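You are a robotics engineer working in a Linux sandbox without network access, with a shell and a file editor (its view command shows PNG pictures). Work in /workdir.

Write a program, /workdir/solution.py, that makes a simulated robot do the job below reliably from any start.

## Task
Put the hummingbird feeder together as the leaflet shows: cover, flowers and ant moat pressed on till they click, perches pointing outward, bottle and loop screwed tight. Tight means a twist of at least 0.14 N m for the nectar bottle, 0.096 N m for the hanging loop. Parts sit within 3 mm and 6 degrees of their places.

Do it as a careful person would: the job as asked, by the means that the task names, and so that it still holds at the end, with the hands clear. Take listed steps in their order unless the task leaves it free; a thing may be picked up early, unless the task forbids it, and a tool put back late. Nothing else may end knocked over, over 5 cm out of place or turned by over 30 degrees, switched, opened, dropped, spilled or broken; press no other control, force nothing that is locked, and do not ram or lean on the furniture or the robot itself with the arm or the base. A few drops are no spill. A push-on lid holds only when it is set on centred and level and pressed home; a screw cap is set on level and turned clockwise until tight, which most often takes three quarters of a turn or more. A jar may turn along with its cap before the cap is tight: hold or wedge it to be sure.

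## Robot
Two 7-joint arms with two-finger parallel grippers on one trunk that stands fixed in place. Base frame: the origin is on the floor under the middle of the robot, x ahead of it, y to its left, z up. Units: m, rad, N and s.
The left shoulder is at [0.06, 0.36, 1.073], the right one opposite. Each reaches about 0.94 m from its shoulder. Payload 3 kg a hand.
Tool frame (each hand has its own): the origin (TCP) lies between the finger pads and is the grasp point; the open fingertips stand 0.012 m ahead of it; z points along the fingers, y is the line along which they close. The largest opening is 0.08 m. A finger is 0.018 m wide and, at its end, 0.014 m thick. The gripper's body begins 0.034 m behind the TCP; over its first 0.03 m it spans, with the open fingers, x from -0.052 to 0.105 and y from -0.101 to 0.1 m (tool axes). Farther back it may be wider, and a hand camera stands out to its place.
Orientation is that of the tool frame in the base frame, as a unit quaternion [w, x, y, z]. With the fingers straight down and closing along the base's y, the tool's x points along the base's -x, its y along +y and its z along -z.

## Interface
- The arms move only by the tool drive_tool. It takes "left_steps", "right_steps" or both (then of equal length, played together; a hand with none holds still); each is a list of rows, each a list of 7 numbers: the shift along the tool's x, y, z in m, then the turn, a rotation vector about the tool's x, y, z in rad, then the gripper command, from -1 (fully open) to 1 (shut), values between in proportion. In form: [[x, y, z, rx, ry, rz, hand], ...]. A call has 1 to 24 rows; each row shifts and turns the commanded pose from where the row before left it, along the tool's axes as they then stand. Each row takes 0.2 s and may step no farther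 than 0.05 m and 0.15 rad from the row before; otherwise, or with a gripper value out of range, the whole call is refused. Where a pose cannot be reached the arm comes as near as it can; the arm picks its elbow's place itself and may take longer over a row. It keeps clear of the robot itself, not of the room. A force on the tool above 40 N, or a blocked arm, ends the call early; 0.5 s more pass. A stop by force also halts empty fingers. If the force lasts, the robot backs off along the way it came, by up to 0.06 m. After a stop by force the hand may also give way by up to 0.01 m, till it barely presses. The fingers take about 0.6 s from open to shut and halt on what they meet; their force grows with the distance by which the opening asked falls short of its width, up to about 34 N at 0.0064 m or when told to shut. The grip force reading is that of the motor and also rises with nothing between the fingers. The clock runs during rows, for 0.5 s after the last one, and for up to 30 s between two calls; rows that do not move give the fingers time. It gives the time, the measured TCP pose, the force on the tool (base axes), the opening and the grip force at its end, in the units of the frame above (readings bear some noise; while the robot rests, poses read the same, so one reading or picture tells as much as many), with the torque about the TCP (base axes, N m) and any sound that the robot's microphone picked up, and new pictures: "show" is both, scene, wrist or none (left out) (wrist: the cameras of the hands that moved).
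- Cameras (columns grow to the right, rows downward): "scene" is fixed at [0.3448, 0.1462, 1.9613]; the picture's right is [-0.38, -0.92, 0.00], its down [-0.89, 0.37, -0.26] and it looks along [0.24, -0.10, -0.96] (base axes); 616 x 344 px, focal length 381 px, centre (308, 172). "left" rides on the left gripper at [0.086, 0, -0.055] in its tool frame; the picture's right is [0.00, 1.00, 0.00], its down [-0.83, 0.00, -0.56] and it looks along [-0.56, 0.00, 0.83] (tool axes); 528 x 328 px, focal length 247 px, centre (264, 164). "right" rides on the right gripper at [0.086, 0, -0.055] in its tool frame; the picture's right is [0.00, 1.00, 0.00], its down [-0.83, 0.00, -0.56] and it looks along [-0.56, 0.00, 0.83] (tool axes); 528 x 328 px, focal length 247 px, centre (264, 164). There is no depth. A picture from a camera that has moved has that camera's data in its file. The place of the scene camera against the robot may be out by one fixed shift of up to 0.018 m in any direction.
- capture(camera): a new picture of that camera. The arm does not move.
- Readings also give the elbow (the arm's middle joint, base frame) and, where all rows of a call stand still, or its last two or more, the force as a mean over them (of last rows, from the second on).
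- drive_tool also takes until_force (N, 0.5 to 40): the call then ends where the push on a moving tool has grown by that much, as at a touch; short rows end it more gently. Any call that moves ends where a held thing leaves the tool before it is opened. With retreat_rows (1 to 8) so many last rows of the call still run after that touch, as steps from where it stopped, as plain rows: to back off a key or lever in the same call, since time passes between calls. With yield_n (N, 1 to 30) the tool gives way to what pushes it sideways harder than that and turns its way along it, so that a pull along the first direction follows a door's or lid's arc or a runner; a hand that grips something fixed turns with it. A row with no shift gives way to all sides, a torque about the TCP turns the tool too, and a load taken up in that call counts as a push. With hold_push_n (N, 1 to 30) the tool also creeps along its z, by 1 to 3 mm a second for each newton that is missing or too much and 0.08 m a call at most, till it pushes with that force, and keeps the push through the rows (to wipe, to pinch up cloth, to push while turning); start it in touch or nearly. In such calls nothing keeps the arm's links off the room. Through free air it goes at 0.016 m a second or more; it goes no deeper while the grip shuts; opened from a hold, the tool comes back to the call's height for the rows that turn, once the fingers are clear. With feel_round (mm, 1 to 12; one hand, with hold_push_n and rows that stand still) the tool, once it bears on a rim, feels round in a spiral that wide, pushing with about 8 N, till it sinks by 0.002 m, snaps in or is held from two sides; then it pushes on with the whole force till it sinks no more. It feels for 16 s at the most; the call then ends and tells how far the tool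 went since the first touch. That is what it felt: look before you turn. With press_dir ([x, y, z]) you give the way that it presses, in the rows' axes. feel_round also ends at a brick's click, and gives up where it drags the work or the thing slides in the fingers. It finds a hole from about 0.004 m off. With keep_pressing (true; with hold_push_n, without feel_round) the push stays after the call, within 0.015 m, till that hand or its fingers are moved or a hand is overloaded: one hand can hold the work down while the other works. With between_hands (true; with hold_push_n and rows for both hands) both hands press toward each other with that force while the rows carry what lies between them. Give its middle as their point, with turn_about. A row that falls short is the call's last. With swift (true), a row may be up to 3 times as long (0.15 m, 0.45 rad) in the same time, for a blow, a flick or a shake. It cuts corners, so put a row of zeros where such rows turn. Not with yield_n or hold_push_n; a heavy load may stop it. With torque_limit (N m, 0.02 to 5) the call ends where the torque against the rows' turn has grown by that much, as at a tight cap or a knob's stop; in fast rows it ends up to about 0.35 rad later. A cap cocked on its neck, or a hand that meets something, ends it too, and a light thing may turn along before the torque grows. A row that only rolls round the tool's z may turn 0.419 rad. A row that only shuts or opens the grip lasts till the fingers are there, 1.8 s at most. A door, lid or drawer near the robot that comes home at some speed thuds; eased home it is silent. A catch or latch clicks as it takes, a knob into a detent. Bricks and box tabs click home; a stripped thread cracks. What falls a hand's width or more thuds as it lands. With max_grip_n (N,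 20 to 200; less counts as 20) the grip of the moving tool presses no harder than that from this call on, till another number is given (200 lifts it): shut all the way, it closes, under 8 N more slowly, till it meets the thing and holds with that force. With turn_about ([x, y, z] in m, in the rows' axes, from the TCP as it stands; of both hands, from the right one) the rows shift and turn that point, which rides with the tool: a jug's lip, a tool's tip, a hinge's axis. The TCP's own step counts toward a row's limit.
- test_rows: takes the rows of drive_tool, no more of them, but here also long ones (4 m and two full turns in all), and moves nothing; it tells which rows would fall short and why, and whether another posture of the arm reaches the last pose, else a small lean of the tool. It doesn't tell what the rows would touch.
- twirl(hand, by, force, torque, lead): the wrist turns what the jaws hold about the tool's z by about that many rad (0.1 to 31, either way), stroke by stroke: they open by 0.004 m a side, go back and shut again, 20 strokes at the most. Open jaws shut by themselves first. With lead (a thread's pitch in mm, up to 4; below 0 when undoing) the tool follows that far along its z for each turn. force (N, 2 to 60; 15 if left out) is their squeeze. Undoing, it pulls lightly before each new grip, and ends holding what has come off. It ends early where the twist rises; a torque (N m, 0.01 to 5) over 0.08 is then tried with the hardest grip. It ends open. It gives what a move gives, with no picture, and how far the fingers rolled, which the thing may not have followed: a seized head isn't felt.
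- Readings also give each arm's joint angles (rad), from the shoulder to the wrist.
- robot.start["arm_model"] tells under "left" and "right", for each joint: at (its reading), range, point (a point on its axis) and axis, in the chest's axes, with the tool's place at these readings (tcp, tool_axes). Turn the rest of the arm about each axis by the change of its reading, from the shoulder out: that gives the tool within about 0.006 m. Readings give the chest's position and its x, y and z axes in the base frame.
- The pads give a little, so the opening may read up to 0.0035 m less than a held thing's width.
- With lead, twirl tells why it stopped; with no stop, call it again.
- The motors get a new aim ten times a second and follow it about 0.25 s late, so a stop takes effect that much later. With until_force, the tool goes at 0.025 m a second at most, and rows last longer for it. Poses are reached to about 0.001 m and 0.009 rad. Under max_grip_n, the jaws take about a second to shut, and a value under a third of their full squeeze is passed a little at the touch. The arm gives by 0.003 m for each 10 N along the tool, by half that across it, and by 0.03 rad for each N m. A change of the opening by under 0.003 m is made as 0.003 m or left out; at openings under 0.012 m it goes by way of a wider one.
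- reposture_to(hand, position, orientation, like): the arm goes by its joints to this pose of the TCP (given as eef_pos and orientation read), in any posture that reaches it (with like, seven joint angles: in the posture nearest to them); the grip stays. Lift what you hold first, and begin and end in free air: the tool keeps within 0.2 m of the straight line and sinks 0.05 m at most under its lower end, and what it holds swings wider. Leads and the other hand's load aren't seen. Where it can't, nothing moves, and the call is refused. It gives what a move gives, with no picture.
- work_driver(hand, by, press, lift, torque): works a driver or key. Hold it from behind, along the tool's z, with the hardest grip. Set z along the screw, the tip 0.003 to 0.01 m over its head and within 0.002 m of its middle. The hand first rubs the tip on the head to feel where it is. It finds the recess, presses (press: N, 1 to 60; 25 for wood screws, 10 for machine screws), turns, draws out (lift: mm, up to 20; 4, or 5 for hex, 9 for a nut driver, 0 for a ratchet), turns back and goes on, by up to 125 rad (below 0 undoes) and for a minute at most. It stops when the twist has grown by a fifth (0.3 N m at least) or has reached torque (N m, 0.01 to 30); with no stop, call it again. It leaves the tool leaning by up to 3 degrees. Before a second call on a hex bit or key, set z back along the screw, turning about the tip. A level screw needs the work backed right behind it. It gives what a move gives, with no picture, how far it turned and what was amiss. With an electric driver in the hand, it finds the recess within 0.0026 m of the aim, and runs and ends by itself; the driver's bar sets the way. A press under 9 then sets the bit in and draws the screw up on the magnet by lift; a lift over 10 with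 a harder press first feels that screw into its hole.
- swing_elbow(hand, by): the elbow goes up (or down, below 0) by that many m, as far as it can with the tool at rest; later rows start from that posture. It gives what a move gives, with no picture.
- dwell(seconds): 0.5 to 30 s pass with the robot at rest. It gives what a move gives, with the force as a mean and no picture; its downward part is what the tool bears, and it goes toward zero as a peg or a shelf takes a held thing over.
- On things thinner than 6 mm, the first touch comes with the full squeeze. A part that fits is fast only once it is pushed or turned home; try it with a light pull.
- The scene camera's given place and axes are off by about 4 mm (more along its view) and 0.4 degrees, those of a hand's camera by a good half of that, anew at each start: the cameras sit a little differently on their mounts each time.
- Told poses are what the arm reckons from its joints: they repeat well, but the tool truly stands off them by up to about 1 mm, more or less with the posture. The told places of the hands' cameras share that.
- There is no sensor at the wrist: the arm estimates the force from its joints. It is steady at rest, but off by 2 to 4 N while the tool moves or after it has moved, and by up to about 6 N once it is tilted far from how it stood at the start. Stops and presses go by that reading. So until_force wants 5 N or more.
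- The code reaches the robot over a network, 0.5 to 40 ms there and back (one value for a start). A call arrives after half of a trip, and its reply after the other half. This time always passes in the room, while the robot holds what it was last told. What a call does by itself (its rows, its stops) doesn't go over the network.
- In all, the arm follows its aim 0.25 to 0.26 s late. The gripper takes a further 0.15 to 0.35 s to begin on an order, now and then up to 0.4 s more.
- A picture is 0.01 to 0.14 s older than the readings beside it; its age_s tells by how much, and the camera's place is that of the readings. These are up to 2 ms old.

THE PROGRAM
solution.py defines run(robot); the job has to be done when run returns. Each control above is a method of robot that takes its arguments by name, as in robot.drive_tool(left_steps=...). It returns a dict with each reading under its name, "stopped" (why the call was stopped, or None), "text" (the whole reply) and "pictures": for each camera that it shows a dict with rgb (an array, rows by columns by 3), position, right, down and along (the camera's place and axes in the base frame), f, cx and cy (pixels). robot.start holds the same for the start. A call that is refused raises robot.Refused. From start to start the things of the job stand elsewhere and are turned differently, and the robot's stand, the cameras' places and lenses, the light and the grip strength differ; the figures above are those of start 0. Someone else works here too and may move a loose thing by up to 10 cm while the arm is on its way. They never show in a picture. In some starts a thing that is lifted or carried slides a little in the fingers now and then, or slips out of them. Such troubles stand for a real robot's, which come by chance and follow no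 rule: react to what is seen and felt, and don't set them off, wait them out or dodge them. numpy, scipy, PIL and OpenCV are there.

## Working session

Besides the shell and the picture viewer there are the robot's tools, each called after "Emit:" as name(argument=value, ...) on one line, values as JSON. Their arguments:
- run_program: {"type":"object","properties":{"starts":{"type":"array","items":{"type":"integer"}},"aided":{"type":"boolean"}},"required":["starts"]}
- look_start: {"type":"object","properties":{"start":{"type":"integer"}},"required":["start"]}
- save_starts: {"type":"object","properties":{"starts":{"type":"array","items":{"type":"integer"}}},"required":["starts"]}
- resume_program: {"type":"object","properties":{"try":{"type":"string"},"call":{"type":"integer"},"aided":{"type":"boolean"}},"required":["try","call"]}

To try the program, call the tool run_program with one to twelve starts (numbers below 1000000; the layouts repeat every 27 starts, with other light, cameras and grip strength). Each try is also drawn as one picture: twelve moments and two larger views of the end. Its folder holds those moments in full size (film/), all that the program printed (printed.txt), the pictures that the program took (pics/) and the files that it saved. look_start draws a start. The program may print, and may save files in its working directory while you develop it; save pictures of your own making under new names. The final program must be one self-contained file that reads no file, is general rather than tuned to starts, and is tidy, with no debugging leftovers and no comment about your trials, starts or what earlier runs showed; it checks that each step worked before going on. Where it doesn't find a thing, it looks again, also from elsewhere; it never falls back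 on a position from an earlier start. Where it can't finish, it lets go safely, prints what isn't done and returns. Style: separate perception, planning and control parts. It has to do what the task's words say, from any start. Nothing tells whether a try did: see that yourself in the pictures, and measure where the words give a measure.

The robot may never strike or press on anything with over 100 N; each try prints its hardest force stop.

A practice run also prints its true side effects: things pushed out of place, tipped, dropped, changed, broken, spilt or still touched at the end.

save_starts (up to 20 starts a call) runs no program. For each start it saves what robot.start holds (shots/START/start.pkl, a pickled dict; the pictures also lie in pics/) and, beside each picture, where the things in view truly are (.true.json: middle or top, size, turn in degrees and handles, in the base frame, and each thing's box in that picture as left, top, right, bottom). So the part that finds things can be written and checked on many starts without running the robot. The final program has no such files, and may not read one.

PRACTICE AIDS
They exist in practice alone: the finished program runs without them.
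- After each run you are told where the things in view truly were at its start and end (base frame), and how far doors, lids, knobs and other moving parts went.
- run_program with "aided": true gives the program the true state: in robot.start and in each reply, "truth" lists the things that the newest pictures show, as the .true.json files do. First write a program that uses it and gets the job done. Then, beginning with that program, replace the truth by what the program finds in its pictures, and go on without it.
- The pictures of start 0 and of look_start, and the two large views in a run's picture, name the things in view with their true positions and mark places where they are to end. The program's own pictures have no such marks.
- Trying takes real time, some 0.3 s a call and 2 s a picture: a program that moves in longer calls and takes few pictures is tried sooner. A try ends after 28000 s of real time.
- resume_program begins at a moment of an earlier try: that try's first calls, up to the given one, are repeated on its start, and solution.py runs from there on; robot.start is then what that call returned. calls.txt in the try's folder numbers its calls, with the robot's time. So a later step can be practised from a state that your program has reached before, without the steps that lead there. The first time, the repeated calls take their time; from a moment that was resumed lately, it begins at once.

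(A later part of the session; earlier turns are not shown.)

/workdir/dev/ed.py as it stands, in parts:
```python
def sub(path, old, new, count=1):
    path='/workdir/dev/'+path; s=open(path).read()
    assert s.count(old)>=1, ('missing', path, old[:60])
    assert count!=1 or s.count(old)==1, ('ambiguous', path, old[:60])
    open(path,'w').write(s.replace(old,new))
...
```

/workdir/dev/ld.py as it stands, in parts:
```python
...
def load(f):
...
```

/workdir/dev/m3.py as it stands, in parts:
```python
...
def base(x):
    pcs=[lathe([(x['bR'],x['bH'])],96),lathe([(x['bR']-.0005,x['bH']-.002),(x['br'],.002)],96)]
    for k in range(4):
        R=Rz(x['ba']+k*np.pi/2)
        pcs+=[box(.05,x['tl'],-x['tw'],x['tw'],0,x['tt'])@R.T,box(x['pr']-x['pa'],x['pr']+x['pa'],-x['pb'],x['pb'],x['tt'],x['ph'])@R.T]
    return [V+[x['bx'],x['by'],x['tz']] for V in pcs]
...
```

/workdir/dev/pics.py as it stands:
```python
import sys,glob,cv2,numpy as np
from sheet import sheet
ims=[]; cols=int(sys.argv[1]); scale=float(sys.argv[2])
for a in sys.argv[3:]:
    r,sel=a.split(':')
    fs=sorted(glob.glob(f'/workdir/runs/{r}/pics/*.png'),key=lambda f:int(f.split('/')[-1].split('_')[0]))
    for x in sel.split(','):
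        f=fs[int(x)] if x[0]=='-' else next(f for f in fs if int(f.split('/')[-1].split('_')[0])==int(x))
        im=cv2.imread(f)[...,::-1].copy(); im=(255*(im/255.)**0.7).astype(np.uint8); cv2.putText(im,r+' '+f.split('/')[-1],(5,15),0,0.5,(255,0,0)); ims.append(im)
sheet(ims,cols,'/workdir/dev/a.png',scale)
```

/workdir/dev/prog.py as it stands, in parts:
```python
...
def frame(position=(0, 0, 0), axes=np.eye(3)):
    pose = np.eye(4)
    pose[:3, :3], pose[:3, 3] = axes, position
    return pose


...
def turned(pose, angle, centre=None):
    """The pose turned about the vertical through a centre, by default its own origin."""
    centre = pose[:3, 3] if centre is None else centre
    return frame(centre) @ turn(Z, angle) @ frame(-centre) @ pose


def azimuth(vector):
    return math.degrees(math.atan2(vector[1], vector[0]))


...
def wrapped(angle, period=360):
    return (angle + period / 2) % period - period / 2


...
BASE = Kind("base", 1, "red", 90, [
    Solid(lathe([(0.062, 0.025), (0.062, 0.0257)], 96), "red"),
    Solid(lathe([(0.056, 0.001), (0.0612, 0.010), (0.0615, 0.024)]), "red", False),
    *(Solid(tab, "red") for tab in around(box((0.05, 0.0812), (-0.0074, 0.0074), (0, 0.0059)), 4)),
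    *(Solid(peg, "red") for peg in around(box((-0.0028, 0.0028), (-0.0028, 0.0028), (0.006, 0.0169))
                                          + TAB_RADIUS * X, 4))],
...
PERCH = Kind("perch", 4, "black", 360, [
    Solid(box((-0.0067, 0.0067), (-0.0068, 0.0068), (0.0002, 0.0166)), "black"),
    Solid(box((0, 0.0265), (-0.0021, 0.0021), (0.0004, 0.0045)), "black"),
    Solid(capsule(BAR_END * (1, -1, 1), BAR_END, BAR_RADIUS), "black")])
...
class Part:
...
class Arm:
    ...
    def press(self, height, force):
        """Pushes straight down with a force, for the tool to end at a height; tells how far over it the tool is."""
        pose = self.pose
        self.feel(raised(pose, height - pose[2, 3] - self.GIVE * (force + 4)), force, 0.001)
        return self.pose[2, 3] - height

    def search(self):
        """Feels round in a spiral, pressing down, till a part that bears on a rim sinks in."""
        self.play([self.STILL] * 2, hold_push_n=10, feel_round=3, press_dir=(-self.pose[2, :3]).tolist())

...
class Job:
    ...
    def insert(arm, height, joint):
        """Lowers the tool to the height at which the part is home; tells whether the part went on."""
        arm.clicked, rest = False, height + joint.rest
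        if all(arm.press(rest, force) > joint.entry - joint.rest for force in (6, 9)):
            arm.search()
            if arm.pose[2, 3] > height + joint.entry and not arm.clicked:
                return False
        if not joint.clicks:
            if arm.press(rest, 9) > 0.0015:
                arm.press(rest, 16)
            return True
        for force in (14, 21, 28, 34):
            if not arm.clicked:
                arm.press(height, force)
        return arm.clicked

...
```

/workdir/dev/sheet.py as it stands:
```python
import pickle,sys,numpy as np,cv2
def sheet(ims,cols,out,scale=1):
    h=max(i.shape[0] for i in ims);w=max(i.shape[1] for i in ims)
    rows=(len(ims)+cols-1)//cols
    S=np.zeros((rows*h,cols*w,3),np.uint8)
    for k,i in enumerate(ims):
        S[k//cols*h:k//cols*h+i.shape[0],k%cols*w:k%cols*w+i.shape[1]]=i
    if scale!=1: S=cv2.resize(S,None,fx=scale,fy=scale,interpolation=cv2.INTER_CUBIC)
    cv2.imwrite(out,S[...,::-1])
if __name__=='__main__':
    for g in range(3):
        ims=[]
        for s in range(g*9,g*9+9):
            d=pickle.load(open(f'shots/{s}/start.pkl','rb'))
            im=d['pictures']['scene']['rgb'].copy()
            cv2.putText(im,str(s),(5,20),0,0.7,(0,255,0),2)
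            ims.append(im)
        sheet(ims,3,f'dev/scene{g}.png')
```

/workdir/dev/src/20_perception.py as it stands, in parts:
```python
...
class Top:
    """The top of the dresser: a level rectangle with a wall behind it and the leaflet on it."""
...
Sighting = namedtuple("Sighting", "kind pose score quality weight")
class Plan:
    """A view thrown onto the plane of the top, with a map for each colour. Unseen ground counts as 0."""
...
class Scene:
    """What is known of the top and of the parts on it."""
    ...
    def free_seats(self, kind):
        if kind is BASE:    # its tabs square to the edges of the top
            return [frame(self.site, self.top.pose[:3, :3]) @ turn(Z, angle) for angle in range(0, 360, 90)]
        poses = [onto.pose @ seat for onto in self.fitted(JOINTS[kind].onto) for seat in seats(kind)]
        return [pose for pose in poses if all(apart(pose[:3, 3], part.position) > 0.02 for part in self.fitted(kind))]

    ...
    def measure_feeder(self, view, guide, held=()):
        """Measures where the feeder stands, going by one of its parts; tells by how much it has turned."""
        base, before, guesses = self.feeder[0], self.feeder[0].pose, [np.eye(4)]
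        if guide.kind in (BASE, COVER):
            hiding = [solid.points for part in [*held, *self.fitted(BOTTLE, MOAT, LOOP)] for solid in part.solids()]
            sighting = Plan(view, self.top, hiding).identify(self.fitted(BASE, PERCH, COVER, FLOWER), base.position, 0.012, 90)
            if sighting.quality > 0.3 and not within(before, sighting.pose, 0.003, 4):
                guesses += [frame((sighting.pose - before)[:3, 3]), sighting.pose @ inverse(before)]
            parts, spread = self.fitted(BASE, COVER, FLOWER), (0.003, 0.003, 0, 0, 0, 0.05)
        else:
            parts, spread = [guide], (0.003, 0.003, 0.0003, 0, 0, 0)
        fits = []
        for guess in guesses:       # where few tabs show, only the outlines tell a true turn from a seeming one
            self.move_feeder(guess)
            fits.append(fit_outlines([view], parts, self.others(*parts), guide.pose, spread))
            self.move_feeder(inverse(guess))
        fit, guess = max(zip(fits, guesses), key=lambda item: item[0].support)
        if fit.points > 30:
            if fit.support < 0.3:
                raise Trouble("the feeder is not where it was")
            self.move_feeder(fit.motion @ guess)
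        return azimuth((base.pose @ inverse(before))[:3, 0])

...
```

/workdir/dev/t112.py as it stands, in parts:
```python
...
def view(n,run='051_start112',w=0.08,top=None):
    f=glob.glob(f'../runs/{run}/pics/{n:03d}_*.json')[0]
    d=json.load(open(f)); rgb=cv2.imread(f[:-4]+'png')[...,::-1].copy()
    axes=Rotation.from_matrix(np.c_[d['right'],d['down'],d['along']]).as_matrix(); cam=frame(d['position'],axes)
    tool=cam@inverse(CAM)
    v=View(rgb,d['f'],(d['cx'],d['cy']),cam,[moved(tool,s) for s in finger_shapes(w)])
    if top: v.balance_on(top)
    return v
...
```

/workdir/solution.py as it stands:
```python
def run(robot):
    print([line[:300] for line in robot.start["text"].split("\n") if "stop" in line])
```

```bash
cd /workdir/dev; cp solution_051.py ../solution.py; cat > calls.py <<'E'
import sys,glob
run=sys.argv[1]; L=[l.split() for l in open(f'/workdir/runs/{run}/calls.txt')]
ns=sorted(int(f.split('/')[-1].split('_')[0]) for f in glob.glob(f'/workdir/runs/{run}/pics/*.json') if not f.split('/')[-1].startswith('000'))
caps=[i for i,l in enumerate(L) if l[3]=='capture']; m=dict(zip(ns,caps)); pic={v:k for k,v in m.items()}
a,b=m[int(sys.argv[2])],m[int(sys.argv[3])]
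print(' '.join(('\n[pic %d] '%pic[i] if i in pic else '')+'%s:%.1f'%(L[i][0],float(L[i][1])-float(L[i-1][1])) for i in range(a,b+1)))
E
python calls.py 051_start112 502 535; python calls.py 051_start112 562 605; python - <<'E'
import glob,json,numpy as np
fs=sorted(glob.glob('/workdir/runs/051_start115/pics/*.json'),key=lambda f:int(f.split('/')[-1].split('_')[0]))
for f in fs:
    n=int(f.split('/')[-1].split('_')[0])
    if n<180: continue
    if n>420: break
    j=json.load(open(f))
    print(f.split('/')[-1][:-5],' '.join('%.2f'%v for v in j['position']),end=' | ')
E
python pics.py 3 0.85 051_start112:502,511,525,553,562,573
```

```text
[pic 502] 456:0.0 457:1.1 458:0.7 459:0.8 460:0.7 461:2.3 462:2.0 463:0.7 464:4.2 
[pic 511] 465:0.0 466:1.3 467:0.7 468:0.7 469:0.7 470:3.5 471:2.1 472:16.0 473:2.1 474:2.6 475:2.7 476:0.7 477:0.9 
[pic 525] 478:0.0 479:1.6 480:0.7 481:4.2 482:4.4 483:0.9 484:0.9 485:3.6 486:0.9 
[pic 535] 487:0.1

[pic 562] 513:0.1 514:1.0 515:0.8 516:0.7 517:0.7 518:2.3 519:2.0 520:0.7 521:5.5 522:5.3 523:2.7 
[pic 573] 524:0.1 525:1.2 526:0.9 527:0.7 528:0.7 529:4.3 530:1.2 531:1.1 
[pic 581] 532:0.0 533:3.9 
[pic 583] 534:0.0 535:1.2 536:0.7 537:0.8 538:0.7 539:2.3 540:2.1 541:0.8 542:1.9 
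[pic 593] 543:0.1 544:1.2 545:0.8 546:3.6 547:2.3 548:1.7 549:1.6 550:1.3 551:0.7 
[pic 602] 552:0.0 553:3.5 554:5.2 
[pic 605] 555:0.0
187_right 0.61 -0.10 1.02 | 198_right 0.61 -0.10 1.02 | 202_left 0.59 0.23 1.03 | 217_left 0.63 0.27 1.01 | 220_left 0.72 0.19 1.03 | 229_left 0.62 -0.09 1.01 | 241_left 0.62 -0.09 1.01 | 246_right 0.69 -0.34 1.04 | 256_right 0.68 -0.16 1.05 | 268_right 0.68 -0.16 1.04 | 272_left 0.55 0.04 1.03 | 281_left 0.63 0.03 1.04 | 295_left 0.62 0.03 1.04 | 305_left 0.40 0.40 1.23 | 307_left 0.57 0.40 1.27 | 309_left 0.57 0.15 1.27 | 311_left 0.39 0.15 1.23 | 315_right 0.40 -0.40 1.23 | 317_right 0.58 -0.40 1.27 | 319_right 0.58 -0.15 1.27 | 321_right 0.39 -0.15 1.23 | 325_left 0.55 0.01 1.03 | 327_left 0.48 0.15 1.11 | 330_left 0.62 0.12 1.11 | 332_left 0.70 0.06 1.03 | 334_left 0.53 0.10 1.03 | 344_left 0.63 0.04 1.04 | 355_left 0.64 0.04 1.04 | 358_right 0.48 0.15 1.03 | 368_right 0.62 -0.22 1.04 | 378_right 0.62 -0.22 1.04 | 383_left 0.53 0.34 1.01 | 392_left 0.58 -0.12 1.03 | 404_left 0.57 -0.12 1.02 | 406_left 0.54 0.36 1.04 | 415_left 0.51 -0.11 1.06 | 
```

View /workdir/dev/a.png

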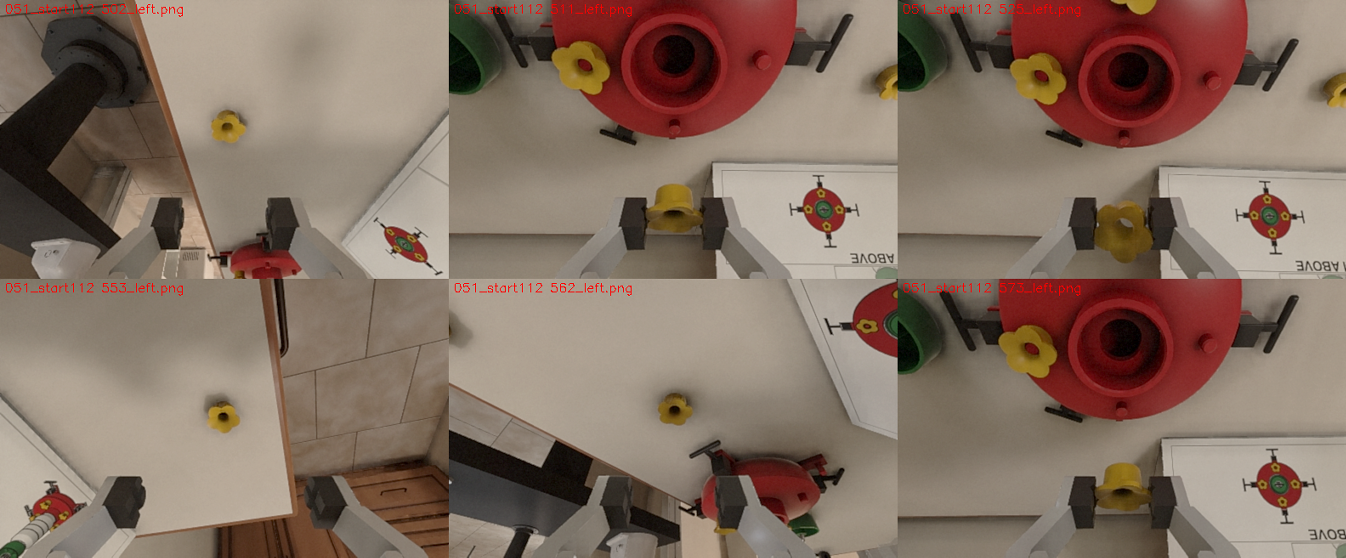

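```bash
cd /workdir/dev; grep -h -i -E "felt|feel" ../runs/04[1-4]_start*/log.txt | sed -E 's/^\[[0-9]+\] +text //; s/[0-9.]+/N/g' | cut -c1-200 | sort | uniq -c | sort -rn | head; grep -n "^JOINTS" -A7 src/10_parts.py; python calls.py 051_start115 272 305;  python pics.py 3 0.85 051_start115:272,281,295
cat > ../solution.py <<'E'
def run(robot):
    print(robot.start["text"][:1500])
E
```

```text
110:JOINTS = {PERCH: Joint(BASE, 0.0116, 0.009),
111-          COVER: Joint(BASE, 0.008, 0.005, 0.002, clicks=True),
112-          FLOWER: Joint(COVER, 0.0075, 0.0045, 0.0015, clicks=True),
113-          BOTTLE: Joint(COVER, 0.0092, 0.0046, depth=0.008, turns=2, press=22),
114-          MOAT: Joint(BOTTLE, 0.0105, 0.006, 0.0013, clicks=True),
115-          LOOP: Joint(MOAT, 0.006, 0.0035, depth=0.003, turns=3, press=16)}
116-
117-

[pic 272] 237:0.0 238:2.0 239:0.7 240:0.7 241:0.7 242:2.3 243:2.1 244:0.7 245:5.2 
[pic 281] 246:0.1 247:1.0 248:0.7 249:0.8 250:0.7 251:2.9 252:2.1 253:5.2 254:2.1 255:2.5 256:2.3 257:1.3 258:0.9 
[pic 295] 259:0.0 260:1.6 261:0.7 262:4.4 263:4.3 264:1.1 265:0.9 266:3.0 267:1.0 
[pic 305] 268:0.0
```

View /workdir/dev/a.png

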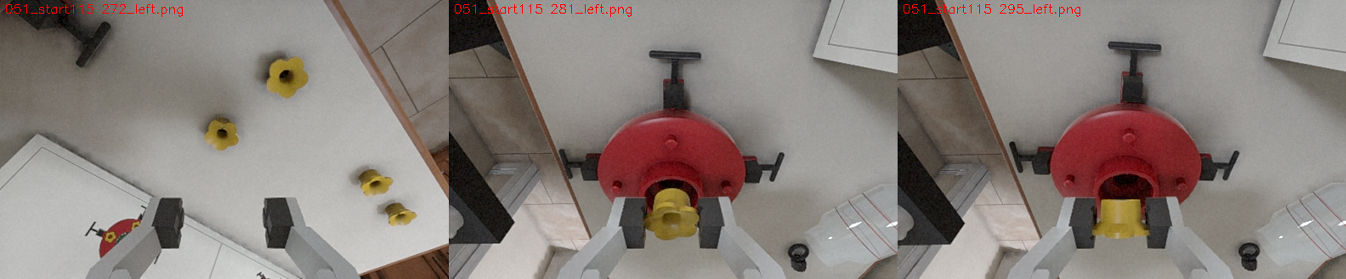

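Emit:
resume_program(try="051_start112", call=476)

```text
start 112: the program ran to its end; ended at 773 s after 0 calls; force stops 1, the hardest at 40 N; side effects: feeder leaflet is still touched; picture: runs/053_start112/film.png
truly, at the start (base frame, m): feeder base middle [0.947, -0.181, 0.898], turned -153.0 degrees; feeder perch middle [0.762, 0.234, 0.893], turned -45.0 degrees; feeder perch middle [0.766, 0.424, 0.893], turned 102.0 degrees; feeder perch middle [0.748, 0.357, 0.893], turned -11.0 degrees; feeder perch middle [0.659, 0.435, 0.893], turned -70.0 degrees; feeder cover middle [0.715, 0.07, 0.898], turned -64.0 degrees; feeder flower middle [0.645, 0.195, 0.892], turned 130.0 degrees; feeder flower middle [0.702, 0.188, 0.892], turned -121.0 degrees; feeder flower middle [0.671, 0.275, 0.892], turned 170.0 degrees; feeder flower middle [0.657, 0.321, 0.892], turned 88.0 degrees; nectar bottle middle [0.837, -0.369, 0.913], turned 170.0 degrees; ant moat middle [0.707, -0.133, 0.902], turned -5.0 degrees; hanging loop middle [0.798, -0.116, 0.893], turned -90.0 degrees; feeder leaflet middle [0.92, 0.26, 1.018], turned -90.0 degrees; gift tag drawer middle [0.758, -0.193, 0.754], slid to 0.0 (shut 0.0, open 0.28)
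truly, at the end (base frame, m): feeder base middle [0.704, 0.005, 0.898], turned -92.0 degrees; feeder perch middle [0.776, -0.035, 0.893], turned -33.0 degrees; feeder perch middle [0.7, 0.113, 0.893], turned 90.0 degrees; feeder perch middle [0.701, -0.08, 0.899], turned -92.0 degrees; feeder perch middle [0.619, 0.009, 0.899], turned 177.0 degrees; feeder cover middle [0.704, 0.005, 0.92], turned -1.0 degrees; feeder flower middle [0.645, 0.195, 0.892], turned 130.0 degrees; feeder flower middle [0.7, 0.012, 0.927], turned -147.0 degrees; feeder flower middle [0.671, 0.275, 0.892], turned 170.0 degrees; feeder flower middle [0.657, 0.321, 0.892], turned 88.0 degrees; nectar bottle middle [0.837, -0.369, 0.913], turned 170.0 degrees; ant moat middle [0.707, -0.133, 0.902], turned -5.0 degrees; hanging loop middle [0.675, -0.372, 0.893], turned -32.0 degrees; feeder leaflet middle [0.954, 0.269, 1.018], turned -90.0 degrees; ribbon drawer middle [0.758, 0.253, 0.754], slid to 0.0 (shut 0.0, open 0.28); balloon drawer middle [0.758, 0.253, 0.602], slid to 0.0 (shut 0.0, open 0.28)
truly, parts that move: gift tag drawer slides from 0 (shut) to 280 (open) mm: 0 at the start, 0 to 0 on the way, 0 at the end; streamer drawer slides from 0 (shut) to 280 (open) mm: 0 at the start, 0 to 0 on the way, 0 at the end; ribbon drawer slides from 0 (shut) to 280 (open) mm: 0 at the start, 0 to 0 on the way, 0 at the end; balloon drawer slides from 0 (shut) to 280 (open) mm: 0 at the start, 0 to 0 on the way, 0 at the end
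clock: 773.5
left_eef_pos: [0.8531, 0.2171, 0.9422]
left_orientation: [0.204, -0.601, 0.77, -0.067]
left_wrist_force: [0.1, -0.9, -1.1]
left_ft_torque: [0.17, -0.15, 0.36]
left_width: 0.0
left_gripper_force: 0.1
left_joint angles: [-2.168, -1.367, 1.772, 1.272, 1.271, 1.014, 1.079]
left_elbow: [0.303, 0.1472, 1.121]
right_eef_pos: [0.4199, -0.4085, 1.1678]
right_orientation: [0.001, 0.002, 1.0, 0.001]
right_wrist_force: [-0.7, 0.3, 0.3]
right_ft_torque: [0.06, -0.05, -0.11]
right_width: 0.0799
right_gripper_force: 0.1
right_joint angles: [0.124, -0.639, -0.204, 2.412, -0.122, 1.36, -0.012]
right_elbow: [-0.061, -0.3922, 1.3749]
left joints allow a turn about the tool's z of: [4.887, -0.873]
chest position: [-0.0001, 0.0003, 1.0731]
chest axes: [[1.0, 0.0, 0.0], [0.0, 1.0, -0.0002], [0.0, 0.0002, 1.0]]
stops so far: 1, the hardest at 40 N
stopped in row 7 (left hand): the force on the tool passed its limit at 40 N (the readings are from after the stop); the commanded pose is now the measured one
```

```bash
cd /workdir/dev; cp solution_051.py ../solution.py; sed -n 80,125p tail.py | cut -c1-260; grep -n -A14 "MOVE.*flower seat" ../runs/044_start55/log.txt | head -50 | cut -c1-230; grep -h -c "" ../runs/044_start55/log.txt; grep -H -i "search\|spiral\|round" ../runs/04[1-4]_start*/log.txt | cut -c1-260 | head -30
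```

```text
    arm, part, grasp, _ = job.load; LOG['g'] = grasp.pose; part.pose = arm.pose @ inverse(grasp.pose); dump('held', job.scene, view, part, arm.pose)
def _held1(r, job, view):
    c = inverse(job.load.grasp.pose) @ LOG['g']
    P(' held', (c[:3, 3] * 1e3).round(1), np.degrees(rotation_vector(c[:3, :3])).round(1), 'w', job.load.arm.width, truth_error(job.load.part), fits())
wrap(Job, 'check_load', _held0, _held1)
wrap(Arm, 'grip', None, lambda r, arm, w: r or P('  grip wanted', w, 'got', arm.width))
wrap(Arm, 'press', None, lambda r, arm, h, f: P('  press', f, '%.1f' % (r * 1e3), arm.clicked))
wrap(Arm, 'search', None, lambda r, arm: P('  search', 'z %.4f' % arm.pose[2, 3], arm.clicked))
wrap(Arm, 'screw', None, lambda r, arm, a, p: P('  screw', a, 'z %.4f' % arm.pose[2, 3], 'F', arm.bearing))
def run(robot):
    job = LOG['job'] = Job(Spy(robot))
    if RESUME:
        d = pickle.loads(base64.b64decode(RESUME)); K = {k.name + '#' * i: k for k in KINDS for i in range(6)}; s = job.scene = Scene(Top(*d['top'])); LOG['calls'] = d['calls']
        s.loose, s.feeder, s.site = [Part(K[x[0]], x[1]) for x in d['loose']], [Part(K[n], p) for n, p in d['feeder']], d['site']
        for p, x in zip(s.loose, d['loose']): p.doubtful, p.askew = x[2:] or (False, False)
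        job.planner = Planner(s, [a.reach for a in job.arms.values()]); job.active = job.arms.get(d['active'])
        for h, a in job.arms.items(): a.opening, a.calibrated, a.mount, a.offset = d['arms'][h]
        LOG['stop'] = d.get('stop'); LOG['drop'] = d.get('drop'); job.screwed = d['screwed']; job.tight = [p for p in s.feeder if p.kind.name in d['tight']]
    try:
        job.assemble(); P('DONE setbacks', job.setbacks.total(), 't%.0f' % (time.time() - LOG['t0']))
    except SETBACKS as trouble:
        P('GAVE UP', trouble)
        try: job.let_go()
        except Trouble as e: P('not clear', e)
69:[223] MOVE left flower seat cost 0.7 [0.625 0.24 ] -> [ 0.554 -0.056] pitch 0 t486
70-[226]  measure flower err [ 1.   0.8 -2.8] yaw -0.2 tilt 0/0 0.91/86
71-[235]  held [0.7 0.5 0.4] [-0.   0.   0.2] w 0.0255 err [-2.1  1.3 -3.2] yaw -0.7 tilt 0/0 0.69/95
72-[235]  feeder cover turn -0.2 [ 0.602  -0.0563  0.904 ] err [ 1.  -0.3 -2. ] yaw 0.4 tilt 0/0 0.83/103
73-[240]   press 6 5.6 False
74-[241]   press 9 5.6 False
75-[242]    text ['the left tool went since the first touch: [-0.0031, -0.0011, -0.0052]', 'stopped in row 2 (left hand): it sank and bears again, or is held from two sides; the commanded pose is now the measured one']
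76-[242]   search z 0.9312 False
77-[243]   press 14 1.8 False
78-[244]   press 21 1.9 False
79-[245]   press 28 1.0 False
80-[246]    text ['stopped in row 2 (left hand): the force on the tool passed its limit at 40 N (the readings are from after the stop); the commanded pose is now the measured one']
81-[246]   press 34 1.0 False
82-[248]  held [-0.  0. -0.] [-0. -0. -0.] w 0.0248 err [ 0.5  1.2 -5.4] yaw -3.5 tilt 0/24 0.24/94 0.25/89 0.12/93
83-[248]  feeder cover turn 1.0 [ 0.597  -0.0586  0.904 ] err [-1.   0.4 -2. ] yaw -0.6 tilt 0/0 0.49/135
--
104:[305] MOVE left flower seat cost 0.7 [0.629 0.245] -> [ 0.547 -0.059] pitch 0 t736
105-[307]  measure flower err [ 0.3  1.  -2.8] yaw -0.6 tilt 0/0 0.88/89
106-[316]  held [0.9 0.6 0.6] [-0.   0.1 -0.8] w 0.0255 err [-2.2  0.7 -3.6] yaw -0.6 tilt 0/0 0.79/96
107-[316]  feeder cover turn 0.8 [ 0.594  -0.0607  0.904 ] err [-0.   0.3 -2. ] yaw -1.2 tilt 0/0 0.73/107
108-[318]   press 6 3.8 False
109-[319]    text ['heard: snap']
110-[319]   press 9 -2.6 True
111-[322]  feeder cover turn 0.0 [ 0.5927 -0.0606  0.904 ] err [-2.3  0.4 -2. ] yaw -1.2 tilt 0/0 0.46/171
112-[322]  confirm err [-2.9  1.2 -2.3] yaw 0.3 tilt 0/0 rel -15.8 0.81/83
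113:[322] MOVE left flower seat cost 0.7 [0.568 0.167] -> [ 0.639 -0.063] pitch 0 t774
114-[324]  measure flower err [ 0.9 -0.3 -2.8] yaw 0.0 tilt 0/0 0.90/84
115-[333]  held [0.5 0.7 0.6] [-0.   0.1 -0.3] w 0.0241 err [-1.8  0.7 -3.8] yaw -0.8 tilt 0/0 0.95/91
116-[333]  feeder cover turn 0.6 [ 0.5946 -0.0602  0.904 ] err [-0.4  0.8 -2. ] yaw -0.6 tilt 0/0 0.52/239
117-[338]   press 6 -1.3 False
118-[339]    text ['heard: snap']
119-[339]   press 14 -1.0 True
120-[343]  feeder cover turn 0.2 [ 0.5951 -0.0606  0.904 ] err [-0.9  0.4 -2. ] yaw -0.4 tilt 0/0 0.58/328
121-[343]  confirm err [-1.6  0.7 -2.3] yaw 1.3 tilt 0/0 rel -13.5 0.79/92
122:[343] MOVE left flower seat cost 1.0 [0.53  0.256] -> [ 0.597 -0.015] pitch 10 t816
123-[345]  measure flower err [ 0.4  1.1 -2.8] yaw -1.1 tilt 0/0 1.00/87
124-[354]  held [ 0.4  0.5 -0.2] [ 0.1 -0.1 -0.6] w 0.0241 err [ 0.1  1.7 -2.7] yaw -0.5 tilt 1/0 0.68/88
125-[354]  feeder cover turn -0.3 [ 0.596  -0.0593  0.904 ] err [ 0.   1.7 -2. ] yaw -0.7 tilt 0/0 0.63/180
126-[359]   press 6 5.2 False
127-[360]   press 9 4.9 False
128-[361]    text ['the left tool went since the first touch: [0.0012, 0.0, -0.0067]', 'heard: snap', 'stopped in row 2 (left hand): it sank and bears again, or is held from two sides; the commanded pose is now the measured one']
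129-[361]   search z 0.9297 True
130-[364]  feeder cover turn -0.7 [ 0.5967 -0.0585  0.904 ] err [-0.3  3.5 -2. ] yaw -0.5 tilt 0/0 0.50/299
131-[364]  confirm err [ 0.2  2.6 -2.3] yaw -2.1 tilt 0/0 rel 20.1 0.92/88
132:[364] MOVE left flower seat cost 1.2 [0.692 0.288] -> [ 0.594 -0.104] pitch 10 t857
133-[366]  measure flower err [-0.8  0.7 -2.8] yaw -1.4 tilt 0/0 0.92/84
134-[375]  held [0.  0.  0.3] [-0.3  0.1 -1.6] w 0.0241 err [ 0.   0.4 -3.4] yaw -1.0 tilt 0/0 0.91/91
135-[375]  feeder cover turn 0.3 [ 0.5979 -0.0604  0.904 ] err [ 0.9  1.6 -2. ] yaw -0.1 tilt 0/0 0.52/432
136-[380]   press 6 4.2 False
137-[381]   press 9 -1.4 False
303
../runs/041_start10/log.txt:[375]   search z 0.9348 True
../runs/041_start10/log.txt:[541]   search z 1.0458 False
../runs/041_start14/log.txt:[285]   search z 0.9309 True
../runs/041_start14/log.txt:[328]   search z 0.9332 True
../runs/041_start17/log.txt:[303]   search z 0.9355 False
../runs/041_start17/log.txt:[447]   search z 0.9309 True
../runs/041_start19/log.txt:[256]   search z 0.9047 False
../runs/041_start19/log.txt:[343]   search z 0.9039 False
../runs/041_start19/log.txt:[390]   search z 0.9301 True
../runs/041_start19/log.txt:[698]   search z 1.0423 False
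../runs/041_start19/log.txt:[781]   search z 1.0586 False
../runs/041_start20/log.txt:[327]   search z 0.9351 True
../runs/041_start20/log.txt:[447]   search z 1.0079 False
../runs/041_start21/log.txt:[302]   search z 0.9316 True
../runs/041_start24/log.txt:[203]   search z 0.9106 False
../runs/041_start24/log.txt:[285]   search z 0.9371 False
../runs/041_start26/log.txt:[218]   search z 0.9082 False
../runs/041_start26/log.txt:[357]   search z 0.9335 True
../runs/041_start26/log.txt:[515]   search z 1.0608 False
../runs/041_start5/log.txt:[232]   search z 0.9062 False
../runs/041_start5/log.txt:[319]   search z 0.9433 False
../runs/041_start5/log.txt:[329]   search z 0.9369 False
../runs/041_start5/log.txt:[592]   search z 0.9349 True
../runs/041_start5/log.txt:[635]   search z 0.9350 True
../runs/041_start5/log.txt:[714]   search z 1.0092 False
../runs/041_start7/log.txt:[315]   search z 0.9345 True
../runs/041_start7/log.txt:[371]   search z 1.0064 False
../runs/041_start7/log.txt:[465]   search z 1.0463 False
../runs/042_start0/log.txt:[222]   search z 0.9295 True
../runs/042_start0/log.txt:[283]   search z 0.9328 True
```

```bash
cd /workdir/dev; cat > ladder.py <<'E'
import glob,re,collections
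C=collections.Counter()
for d in sorted(glob.glob('../runs/04[1-4]_start*')):
    kind=None; seq=[]
    def flush():
        global seq
        if seq and kind in ('flower','cover','moat'):
            s=' '.join(seq); searched='S' in s; ok='True' in s
            last=[x for x in seq if x[0] in 'PS']; first=next((x for x in last if 'True' in x),None)
            C[kind,'searched' if searched else 'direct',first.split(':')[0] if first else 'no click']+=1
            if 'STOP' in s or not ok or (searched and not first.startswith('S')): print(d[8:],kind,s.replace(':False','').replace(':True','*'))
        seq=[]
    for l in open(d+'/log.txt'):
        if m:=re.search(r'MOVE \w+ (\w+) (seat|lay)',l): flush(); kind=m.group(1) if m.group(2)=='seat' else None
        elif ' held ' in l: flush()
        elif m:=re.search(r'press (\d+) (\S+) (\w+)',l): seq.append('P%s:%s:%s'%m.groups())
        elif m:=re.search(r'search z (\S+) (\w+)',l): seq.append('S:%s'%m.group(2))
        elif m:=re.search(r'passed its limit at (\d+)',l):
            seq.append('STOP'+m.group(1))
            if kind not in ('flower','cover','moat'): print(d[8:],'other stop',kind,l[:120])
        elif m:=re.search(r"first touch: (\[.*?\]).*hand\): (.{22})",l): seq.append('(%s %s)'%(m.group(1).replace('0.00','.00').replace(' ',''),m.group(2).lower()))
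    flush()
for k in sorted(C): print(k,C[k])
E
python ladder.py | cut -c1-220
```

```text
041_start10 flower P6:5.5 P9:5.4
041_start10 moat P6:8.8 P9:8.8
041_start10 moat S P14:1.1 P21:-0.2*
041_start14 flower P6:5.9 P9:4.9
041_start14 flower P6:3.8 P9:3.7
041_start17 flower P6:5.6 P9:5.6
041_start17 flower S P14:1.6 P21:0.1 P28:-1.5 STOP52 P34:-3.8
041_start17 flower P6:3.9 P9:3.5
041_start19 flower P6:5.2 P9:5.1
041_start19 moat P6:7.8 P9:7.6
041_start19 moat S P14:0.2 P21:-0.7*
041_start20 flower P6:4.5 P9:4.2
041_start21 flower P6:5.0 P9:4.9
041_start24 flower P6:4.7 P9:4.5
041_start24 flower S P14:0.2 P21:-1.0*
041_start26 flower P6:4.8 P9:4.6
041_start5 flower P6:5.5 P9:5.5 S
041_start5 flower P6:5.3 P9:5.3
041_start5 flower S P14:-0.7 P21:-2.3*
041_start5 flower P6:6.1 P9:5.6
041_start5 flower P6:6.2 P9:6.2
041_start7 flower P6:6.2 P9:5.7
041_start7 moat P6:9.0 P9:8.9
041_start7 moat S P14:1.7 P21:0.6*
042_start0 flower P6:6.1 P9:5.9
042_start0 flower P6:5.1 P9:4.6
042_start1 flower P6:5.4 P9:5.4 S
042_start11 flower P6:4.3 P9:3.8
042_start17 flower P6:4.3 P9:4.0 S P14:-0.9*
042_start26 flower P6:4.9 P9:4.9
042_start4 flower P6:6.5 P9:6.4
042_start4 flower P6:5.8 P9:5.3
042_start5 flower P6:5.7 P9:5.3
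042_start5 flower P6:5.6 P9:4.9
042_start5 flower S P14:0.4 P21:-1.8*
042_start6 flower P6:5.3 P9:5.0
042_start6 flower P6:5.6 P9:5.4
042_start6 flower P6:4.4 P9:4.1
042_start6 other stop None [606]    text ['stopped in row 5 (left hand): the force on the tool passed its limit at 40 N (the readings are from afte
042_start8 flower P6:4.3 P9:4.0
042_start9 flower P6:4.4 P9:4.0
042_start9 flower P6:4.2 P9:4.1
043_start2 flower P6:5.0 P9:4.4
043_start2 flower P6:5.7 P9:5.6
043_start2 moat P6:9.7 P9:9.0
043_start2 moat S P14:2.2 P21:1.2*
043_start27 flower P6:5.1 P9:4.8
043_start27 other stop loop [628]    text ['stopped in row 12 (right hand): the force on the tool passed its limit at 51 N (the readings are from af
043_start27 other stop loop [628]   ! trim the right arm was stopped: stopped in row 12 (right hand): the force on the tool passed its limit at 51 N
043_start27 other stop loop [628]   ! advance the right arm was stopped: stopped in row 12 (right hand): the force on the tool passed its limit at 5
043_start27 other stop loop [628] SETBACK the right arm was stopped: stopped in row 12 (right hand): the force on the tool passed its limit at 51 N 
043_start30 flower P6:4.7 P9:3.1* S*
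043_start31 flower P6:5.5 P9:5.5
043_start31 flower P6:4.2 P9:3.6
043_start31 other stop loop [782]    text ['stopped in row 12 (right hand): the force on the tool passed its limit at 109 N (the readings are from a
043_start31 other stop loop [782]   ! trim the right arm was stopped: stopped in row 12 (right hand): the force on the tool passed its limit at 109 
043_start31 other stop loop [782]   ! advance the right arm was stopped: stopped in row 12 (right hand): the force on the tool passed its limit at 1
043_start31 other stop loop [782] SETBACK the right arm was stopped: stopped in row 12 (right hand): the force on the tool passed its limit at 109 N
043_start32 flower P6:5.2 P9:5.2 S
043_start32 flower P6:4.3 P9:4.1
043_start32 flower P6:4.0 P9:3.4 S P14:-0.9*
043_start33 flower P6:4.7 P9:4.2
043_start33 other stop loop [636]    text ['stopped in row 9 (right hand): the force on the tool passed its limit at 64 N (the readings are from aft
043_start33 other stop loop [636]   ! trim the right arm was stopped: stopped in row 9 (right hand): the force on the tool passed its limit at 64 N 
043_start33 other stop loop [636]   ! advance the right arm was stopped: stopped in row 9 (right hand): the force on the tool passed its limit at 64
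043_start33 other stop loop [636] SETBACK the right arm was stopped: stopped in row 9 (right hand): the force on the tool passed its limit at 64 N (
043_start39 flower P6:5.2 P9:4.1
043_start40 flower P6:4.6 P9:4.3 S P14:-0.5*
043_start40 flower P6:5.5 P9:5.4
043_start40 flower P6:6.2 P9:6.2 S P14:1.9 P21:1.9 P28:-0.3 STOP42 P34:-0.4
043_start40 moat P6:9.4 P9:9.4
043_start40 moat S P14:1.5 P21:0.4*
043_start43 flower P6:5.8 P9:5.7
043_start50 flower P6:5.3 P9:4.8
044_start55 flower P6:5.6 P9:5.6
044_start55 flower S P14:1.8 P21:1.9 P28:1.0 STOP40 P34:1.0
044_start55 flower P6:6.5 P9:6.3
044_start55 flower S P14:1.2 P21:0.9 STOP42 P28:0.1 P34:-0.7
044_start55 flower P6:5.7 P9:5.7 S
044_start55 flower P6:5.2 P9:4.9
044_start61 flower P6:4.8 P9:4.5
044_start64 other stop None [367]    text ['stopped in row 5 (left hand): the force on the tool passed its limit at 40 N (the readings are from afte
044_start64 flower P6:4.7 P9:4.5
044_start64 moat P6:8.6 P9:8.6
044_start64 moat S P14:0.7 P21:-0.2*
044_start68 flower P6:6.3 P9:6.0
044_start68 flower S P14:0.1 P21:-1.2*
044_start73 flower P6:5.5 P9:5.1
044_start73 flower P6:6.4 P9:5.6
044_start73 moat P6:9.4 P9:9.4
044_start73 moat S P14:1.7 P21:0.5*
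044_start76 flower P6:4.0 P9:3.6
044_start80 flower P6:5.2 P9:4.7
('cover', 'direct', 'P21') 45
('cover', 'direct', 'P28') 2
('flower', 'direct', 'P14') 120
('flower', 'direct', 'P21') 9
('flower', 'direct', 'P6') 4
('flower', 'direct', 'P9') 5
('flower', 'direct', 'no click') 49
('flower', 'searched', 'P14') 3
('flower', 'searched', 'P21') 4
('flower', 'searched', 'P9') 1
('flower', 'searched', 'S') 42
('flower', 'searched', 'no click') 8
('moat', 'direct', 'P14') 4
('moat', 'direct', 'P21') 35
('moat', 'direct', 'P28') 1
('moat', 'direct', 'no click') 7
('moat', 'searched', 'P21') 7
```

```bash
cd /workdir/dev; cat > mf4.py <<'E'
import pickle,numpy as np
R=[r for r in pickle.load(open('mf.pkl','rb')) if r[1] is not None]
rows=[]
for r in R:
    a=max(r[1][:2],key=lambda o:o[0]); b=r[1][2]
    if abs(a[4]-b[4])>2.5: rows.append((b[0]-a[0],r[0][8:-11],r[2],'turn %.0f'%r[4],' | '.join('%.2f/%d y%.1f t%.0f'%(o[0],o[1],o[3],o[4]) for o in r[1])))
for x in sorted(rows): print('%.2f'%x[0],*x[1:])
E
python mf4.py; sed -n 100,122p src/10_parts.py; grep -n "clicks" src/*.py
```

```text
-0.42 042_start4/d0173 3 turn -45 0.86/103 y0.2 t0 | 0.86/103 y0.2 t0 | 0.44/143 y45.0 t-45
0.00 043_start42/d0495 5 turn 2 0.98/91 y-1.5 t0 | 1.00/88 y-2.1 t-0 | 1.00/88 y0.9 t3
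0.30 042_start11/d0514 11 turn -12 0.34/429 y9.7 t-2 | 0.35/418 y10.5 t-2 | 0.65/434 y-0.4 t-12
0.32 043_start42/d0703 11 turn -12 0.34/434 y10.2 t-3 | 0.32/453 y14.1 t1 | 0.66/434 y-0.2 t-14
0.33 042_start4/d0526 11 turn -10 0.39/463 y3.6 t-8 | 0.40/458 y3.1 t-9 | 0.73/444 y-0.2 t-12
0.34 043_start40/d0514 11 turn -12 0.28/452 y9.5 t-4 | 0.28/450 y9.6 t-4 | 0.62/418 y-0.6 t-14
0.34 042_start4/d0180 4 turn -45 0.61/123 y-43.6 t1 | 0.59/122 y-43.8 t1 | 0.95/108 y-0.0 t-45
0.35 043_start27/d0389 11 turn -13 0.38/441 y3.1 t-9 | 0.40/432 y2.9 t-10 | 0.75/425 y-0.3 t-13
0.35 042_start17/d0692 11 turn -12 0.34/436 y3.1 t-9 | 0.32/434 y2.9 t-9 | 0.69/413 y-0.6 t-13
0.35 044_start75/d0469 11 turn -13 0.33/433 y7.9 t-6 | 0.34/430 y6.4 t-7 | 0.69/418 y0.0 t-14
0.36 044_start74/d0515 11 turn -13 0.33/455 y12.7 t1 | 0.36/435 y12.0 t0 | 0.72/419 y-0.0 t-12
0.36 043_start50/d0403 11 turn -12 0.36/434 y3.9 t-8 | 0.35/434 y5.4 t-7 | 0.73/436 y-0.8 t-13
0.39 044_start64/d0622 11 turn -13 0.34/455 y10.9 t0 | 0.34/438 y10.9 t0 | 0.73/433 y-0.7 t-12
0.39 044_start80/d0435 11 turn -12 0.33/453 y12.8 t1 | 0.35/434 y12.8 t1 | 0.75/422 y-0.5 t-12
0.40 044_start61/d0514 11 turn -12 0.36/433 y5.6 t-7 | 0.37/411 y7.5 t-5 | 0.77/428 y0.1 t-12
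0.45 042_start6/d0518 11 turn -12 0.35/422 y5.3 t-8 | 0.35/423 y5.3 t-8 | 0.80/426 y-0.0 t-13
0.49 044_start71/d0666 11 turn -10 0.31/465 y6.4 t-5 | 0.31/451 y6.4 t-5 | 0.80/437 y-0.7 t-12
0.51 043_start2/d0498 11 turn -15 0.33/424 y9.9 t-4 | 0.33/434 y8.2 t-5 | 0.84/426 y-0.8 t-14
LOOP = Kind("loop", 1, "black", 360, [
    Solid(lathe([(0.0098, 0), (0.0098, 0.0113)], 24), "black"),
    *(Solid(capsule(a, b, 0.0026), "black") for a, b in zip(RING, RING[1:]))],
    rest=frame((-0.018, 0, 0.0133)) @ turn(Y, 106) @ turn(Z, 90), spins=(0, 12, -12, 24, -24, 180, 192, 168, 204, 156))
KINDS = (BASE, PERCH, COVER, FLOWER, BOTTLE, MOAT, LOOP)

# How a part joins the one it sits on. Lead, entry and rest are its heights over its seat when it first meets that
# part, when it has surely found its way, and when it has slid on. From there it is left, or pressed till it
# clicks, or screwed down by a depth in so many turns under a press.
Joint = namedtuple("Joint", "onto lead entry rest clicks depth turns press", defaults=[0, False, 0, 0, 0])
JOINTS = {PERCH: Joint(BASE, 0.0116, 0.009),
          COVER: Joint(BASE, 0.008, 0.005, 0.002, clicks=True),
          FLOWER: Joint(COVER, 0.0075, 0.0045, 0.0015, clicks=True),
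          BOTTLE: Joint(COVER, 0.0092, 0.0046, depth=0.008, turns=2, press=22),
          MOAT: Joint(BOTTLE, 0.0105, 0.006, 0.0013, clicks=True),
          LOOP: Joint(MOAT, 0.006, 0.0035, depth=0.003, turns=3, press=16)}


def seats(kind):
    """The poses at which a part may be put on, in the frame of the part it sits on."""
    if kind is PERCH:
        return [turn(Z, angle) @ frame((TAB_RADIUS, 0, 0.006)) for angle in range(0, 360, 90)]
    if kind is COVER:       # a little anticlockwise, as it gives way when the bottle is tightened
src/10_parts.py:108:# clicks, or screwed down by a depth in so many turns under a press.
src/10_parts.py:109:Joint = namedtuple("Joint", "onto lead entry rest clicks depth turns press", defaults=[0, False, 0, 0, 0])
src/10_parts.py:111:          COVER: Joint(BASE, 0.008, 0.005, 0.002, clicks=True),
src/10_parts.py:112:          FLOWER: Joint(COVER, 0.0075, 0.0045, 0.0015, clicks=True),
src/10_parts.py:114:          MOAT: Joint(BOTTLE, 0.0105, 0.006, 0.0013, clicks=True),
src/20_perception.py:800:        seated = kind in JOINTS and not JOINTS[kind].clicks and any(
src/20_perception.py:874:        clicked = part.kind in JOINTS and JOINTS[part.kind].clicks
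src/50_job.py:285:        """Puts the held part onto the one that takes it, and presses it home if it is one that clicks."""
src/50_job.py:335:        if not joint.clicks:
```

```bash
cd /workdir/dev; python - <<'E'
from ed import sub
sub('src/20_perception.py','''key=lambda item: item[0].support)
        if fit.points > 30:''','''key=lambda item: item[0].support - 0.003 * abs(azimuth(item[1][:3, 0])))
        if fit.points > 30:''')
sub('src/10_parts.py','''# part, when it has surely found its way, and when it has slid on. From there it is left, or pressed till it
# clicks, or screwed down by a depth in so many turns under a press.''','''# part, when it has surely found its way, and when it has slid on. From there it is left, or pushed with up to a
# press till it clicks, or screwed down by a depth in so many turns under a press.''')
sub('src/10_parts.py','0.002, clicks=True)','0.002, clicks=True, press=34)')
sub('src/10_parts.py','0.0015, clicks=True)','0.0015, clicks=True, press=21)')
sub('src/10_parts.py','0.0013, clicks=True)','0.0013, clicks=True, press=34)')
sub('src/50_job.py','''            if not arm.clicked:
                arm.press(height, force)''','''            if force <= joint.press and not arm.clicked:
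                arm.press(height, force)''')
E
python build.py; sed -n '/def measure_feeder/,/def measure_tabs/p' src/20_perception.py
cat > mf5.py <<'E'
from ld import *
from multiprocessing import Pool
import importlib.util
spec=importlib.util.spec_from_file_location('old','solution_051.py'); old=importlib.util.module_from_spec(spec); spec.loader.exec_module(old)
import prog,types
OLD=types.FunctionType(old.Scene.measure_feeder.__code__,vars(prog),argdefs=((),))
def one(f):
    out=[]
    for fn in (OLD,Scene.measure_feeder):
        (s,v,g,*held),T=load(f); tb=[t for t in T if 'base' in t['name']]
        try: t=fn(s,v,g,held)
        except Trouble: t=np.nan
        p=s.feeder[0].pose
        out.append((t,*(p[:2,3]*1e3),wrapped(azimuth(p[:3,0])-tb[0]['yaw'],90) if tb else 0))
    return f,np.array(out)
if __name__=='__main__':
    R=pickle.load(open('mf.pkl','rb')); fs=[r[0] for r in R if r[1] is not None]+sorted(glob.glob('../runs/044_start7*/d*_feeder.pkl'))[::4]
    with Pool(2) as p: O=p.map(one,fs,chunksize=5)
    print(len(O))
    for f,o in O:
        d=o[0]-o[1]
        if not (abs(d[0])<1.2 and np.hypot(*d[1:3])<0.6) and not np.isnan(o[:,0]).all(): print(f[8:-11],o.round(1).tolist())
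E
OMP_NUM_THREADS=1 python mf5.py
cat > t112b.py <<'E'
from t112 import *
top=Top(*pickle.load(open('top112.pkl','rb')))
import prog
for forced in (None,-30,-20,20,45):
    s=Scene(top); base=Part(BASE,frame((0.7028,0.0085,top.height))); s.feeder=[base]; s.site=base.position
    for a in (180,-90): s.feeder.append(Part(PERCH,min(s.free_seats(PERCH),key=lambda p:abs(wrapped(azimuth(p[:3,3]-base.position)-a)))))
    if forced is not None: Plan.identify=lambda self,parts,*a:Sighting(BASE,turned(parts[0].pose,forced),4600,0.94,1)
    print('coarse match forced to',forced,'-> turn %.1f'%s.measure_feeder(view(338,w=0.012,top=top),base))
E
OMP_NUM_THREADS=1 python t112b.py
```

```text
    def measure_feeder(self, view, guide, held=()):
        """Measures where the feeder stands, going by one of its parts; tells by how much it has turned."""
        base, before, guesses = self.feeder[0], self.feeder[0].pose, [np.eye(4)]
        if guide.kind in (BASE, COVER):
            hiding = [solid.points for part in [*held, *self.fitted(BOTTLE, MOAT, LOOP)] for solid in part.solids()]
            sighting = Plan(view, self.top, hiding).identify(self.fitted(BASE, PERCH, COVER, FLOWER), base.position, 0.012, 90)
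            if sighting.quality > 0.3 and not within(before, sighting.pose, 0.003, 4):
                guesses += [frame((sighting.pose - before)[:3, 3]), sighting.pose @ inverse(before)]
            parts, spread = self.fitted(BASE, COVER, FLOWER), (0.003, 0.003, 0, 0, 0, 0.05)
        else:
            parts, spread = [guide], (0.003, 0.003, 0.0003, 0, 0, 0)
        fits = []
        for guess in guesses:       # where few tabs show, only the outlines tell a true turn from a seeming one
            self.move_feeder(guess)
            fits.append(fit_outlines([view], parts, self.others(*parts), guide.pose, spread))
            self.move_feeder(inverse(guess))
        fit, guess = max(zip(fits, guesses), key=lambda item: item[0].support - 0.003 * abs(azimuth(item[1][:3, 0])))
        if fit.points > 30:
            if fit.support < 0.3:
                raise Trouble("the feeder is not where it was")
            self.move_feeder(fit.motion @ guess)
        return azimuth((base.pose @ inverse(before))[:3, 0])

    def measure_tabs(self, view):
325
042_start11/d0233 [[1.5, 706.7, 1.0, -0.5], [-0.0, 706.7, 1.0, -2.0]]
042_start4/d0173 [[-45.1, 701.1, 20.5, 45.0], [0.1, 701.1, 20.5, 0.2]]
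043_start42/d0495 [[2.6, 640.4, -8.1, 0.9], [-0.3, 640.4, -8.1, -2.1]]
044_start73/d0279 [[-1.3, 570.6, -512.4, -0.7], [0.5, 569.7, -511.6, 1.1]]
coarse match forced to None -> turn 0.2
coarse match forced to -30 -> turn 0.3
coarse match forced to -20 -> turn 0.3
coarse match forced to 20 -> turn 0.3
coarse match forced to 45 -> turn 0.3
```

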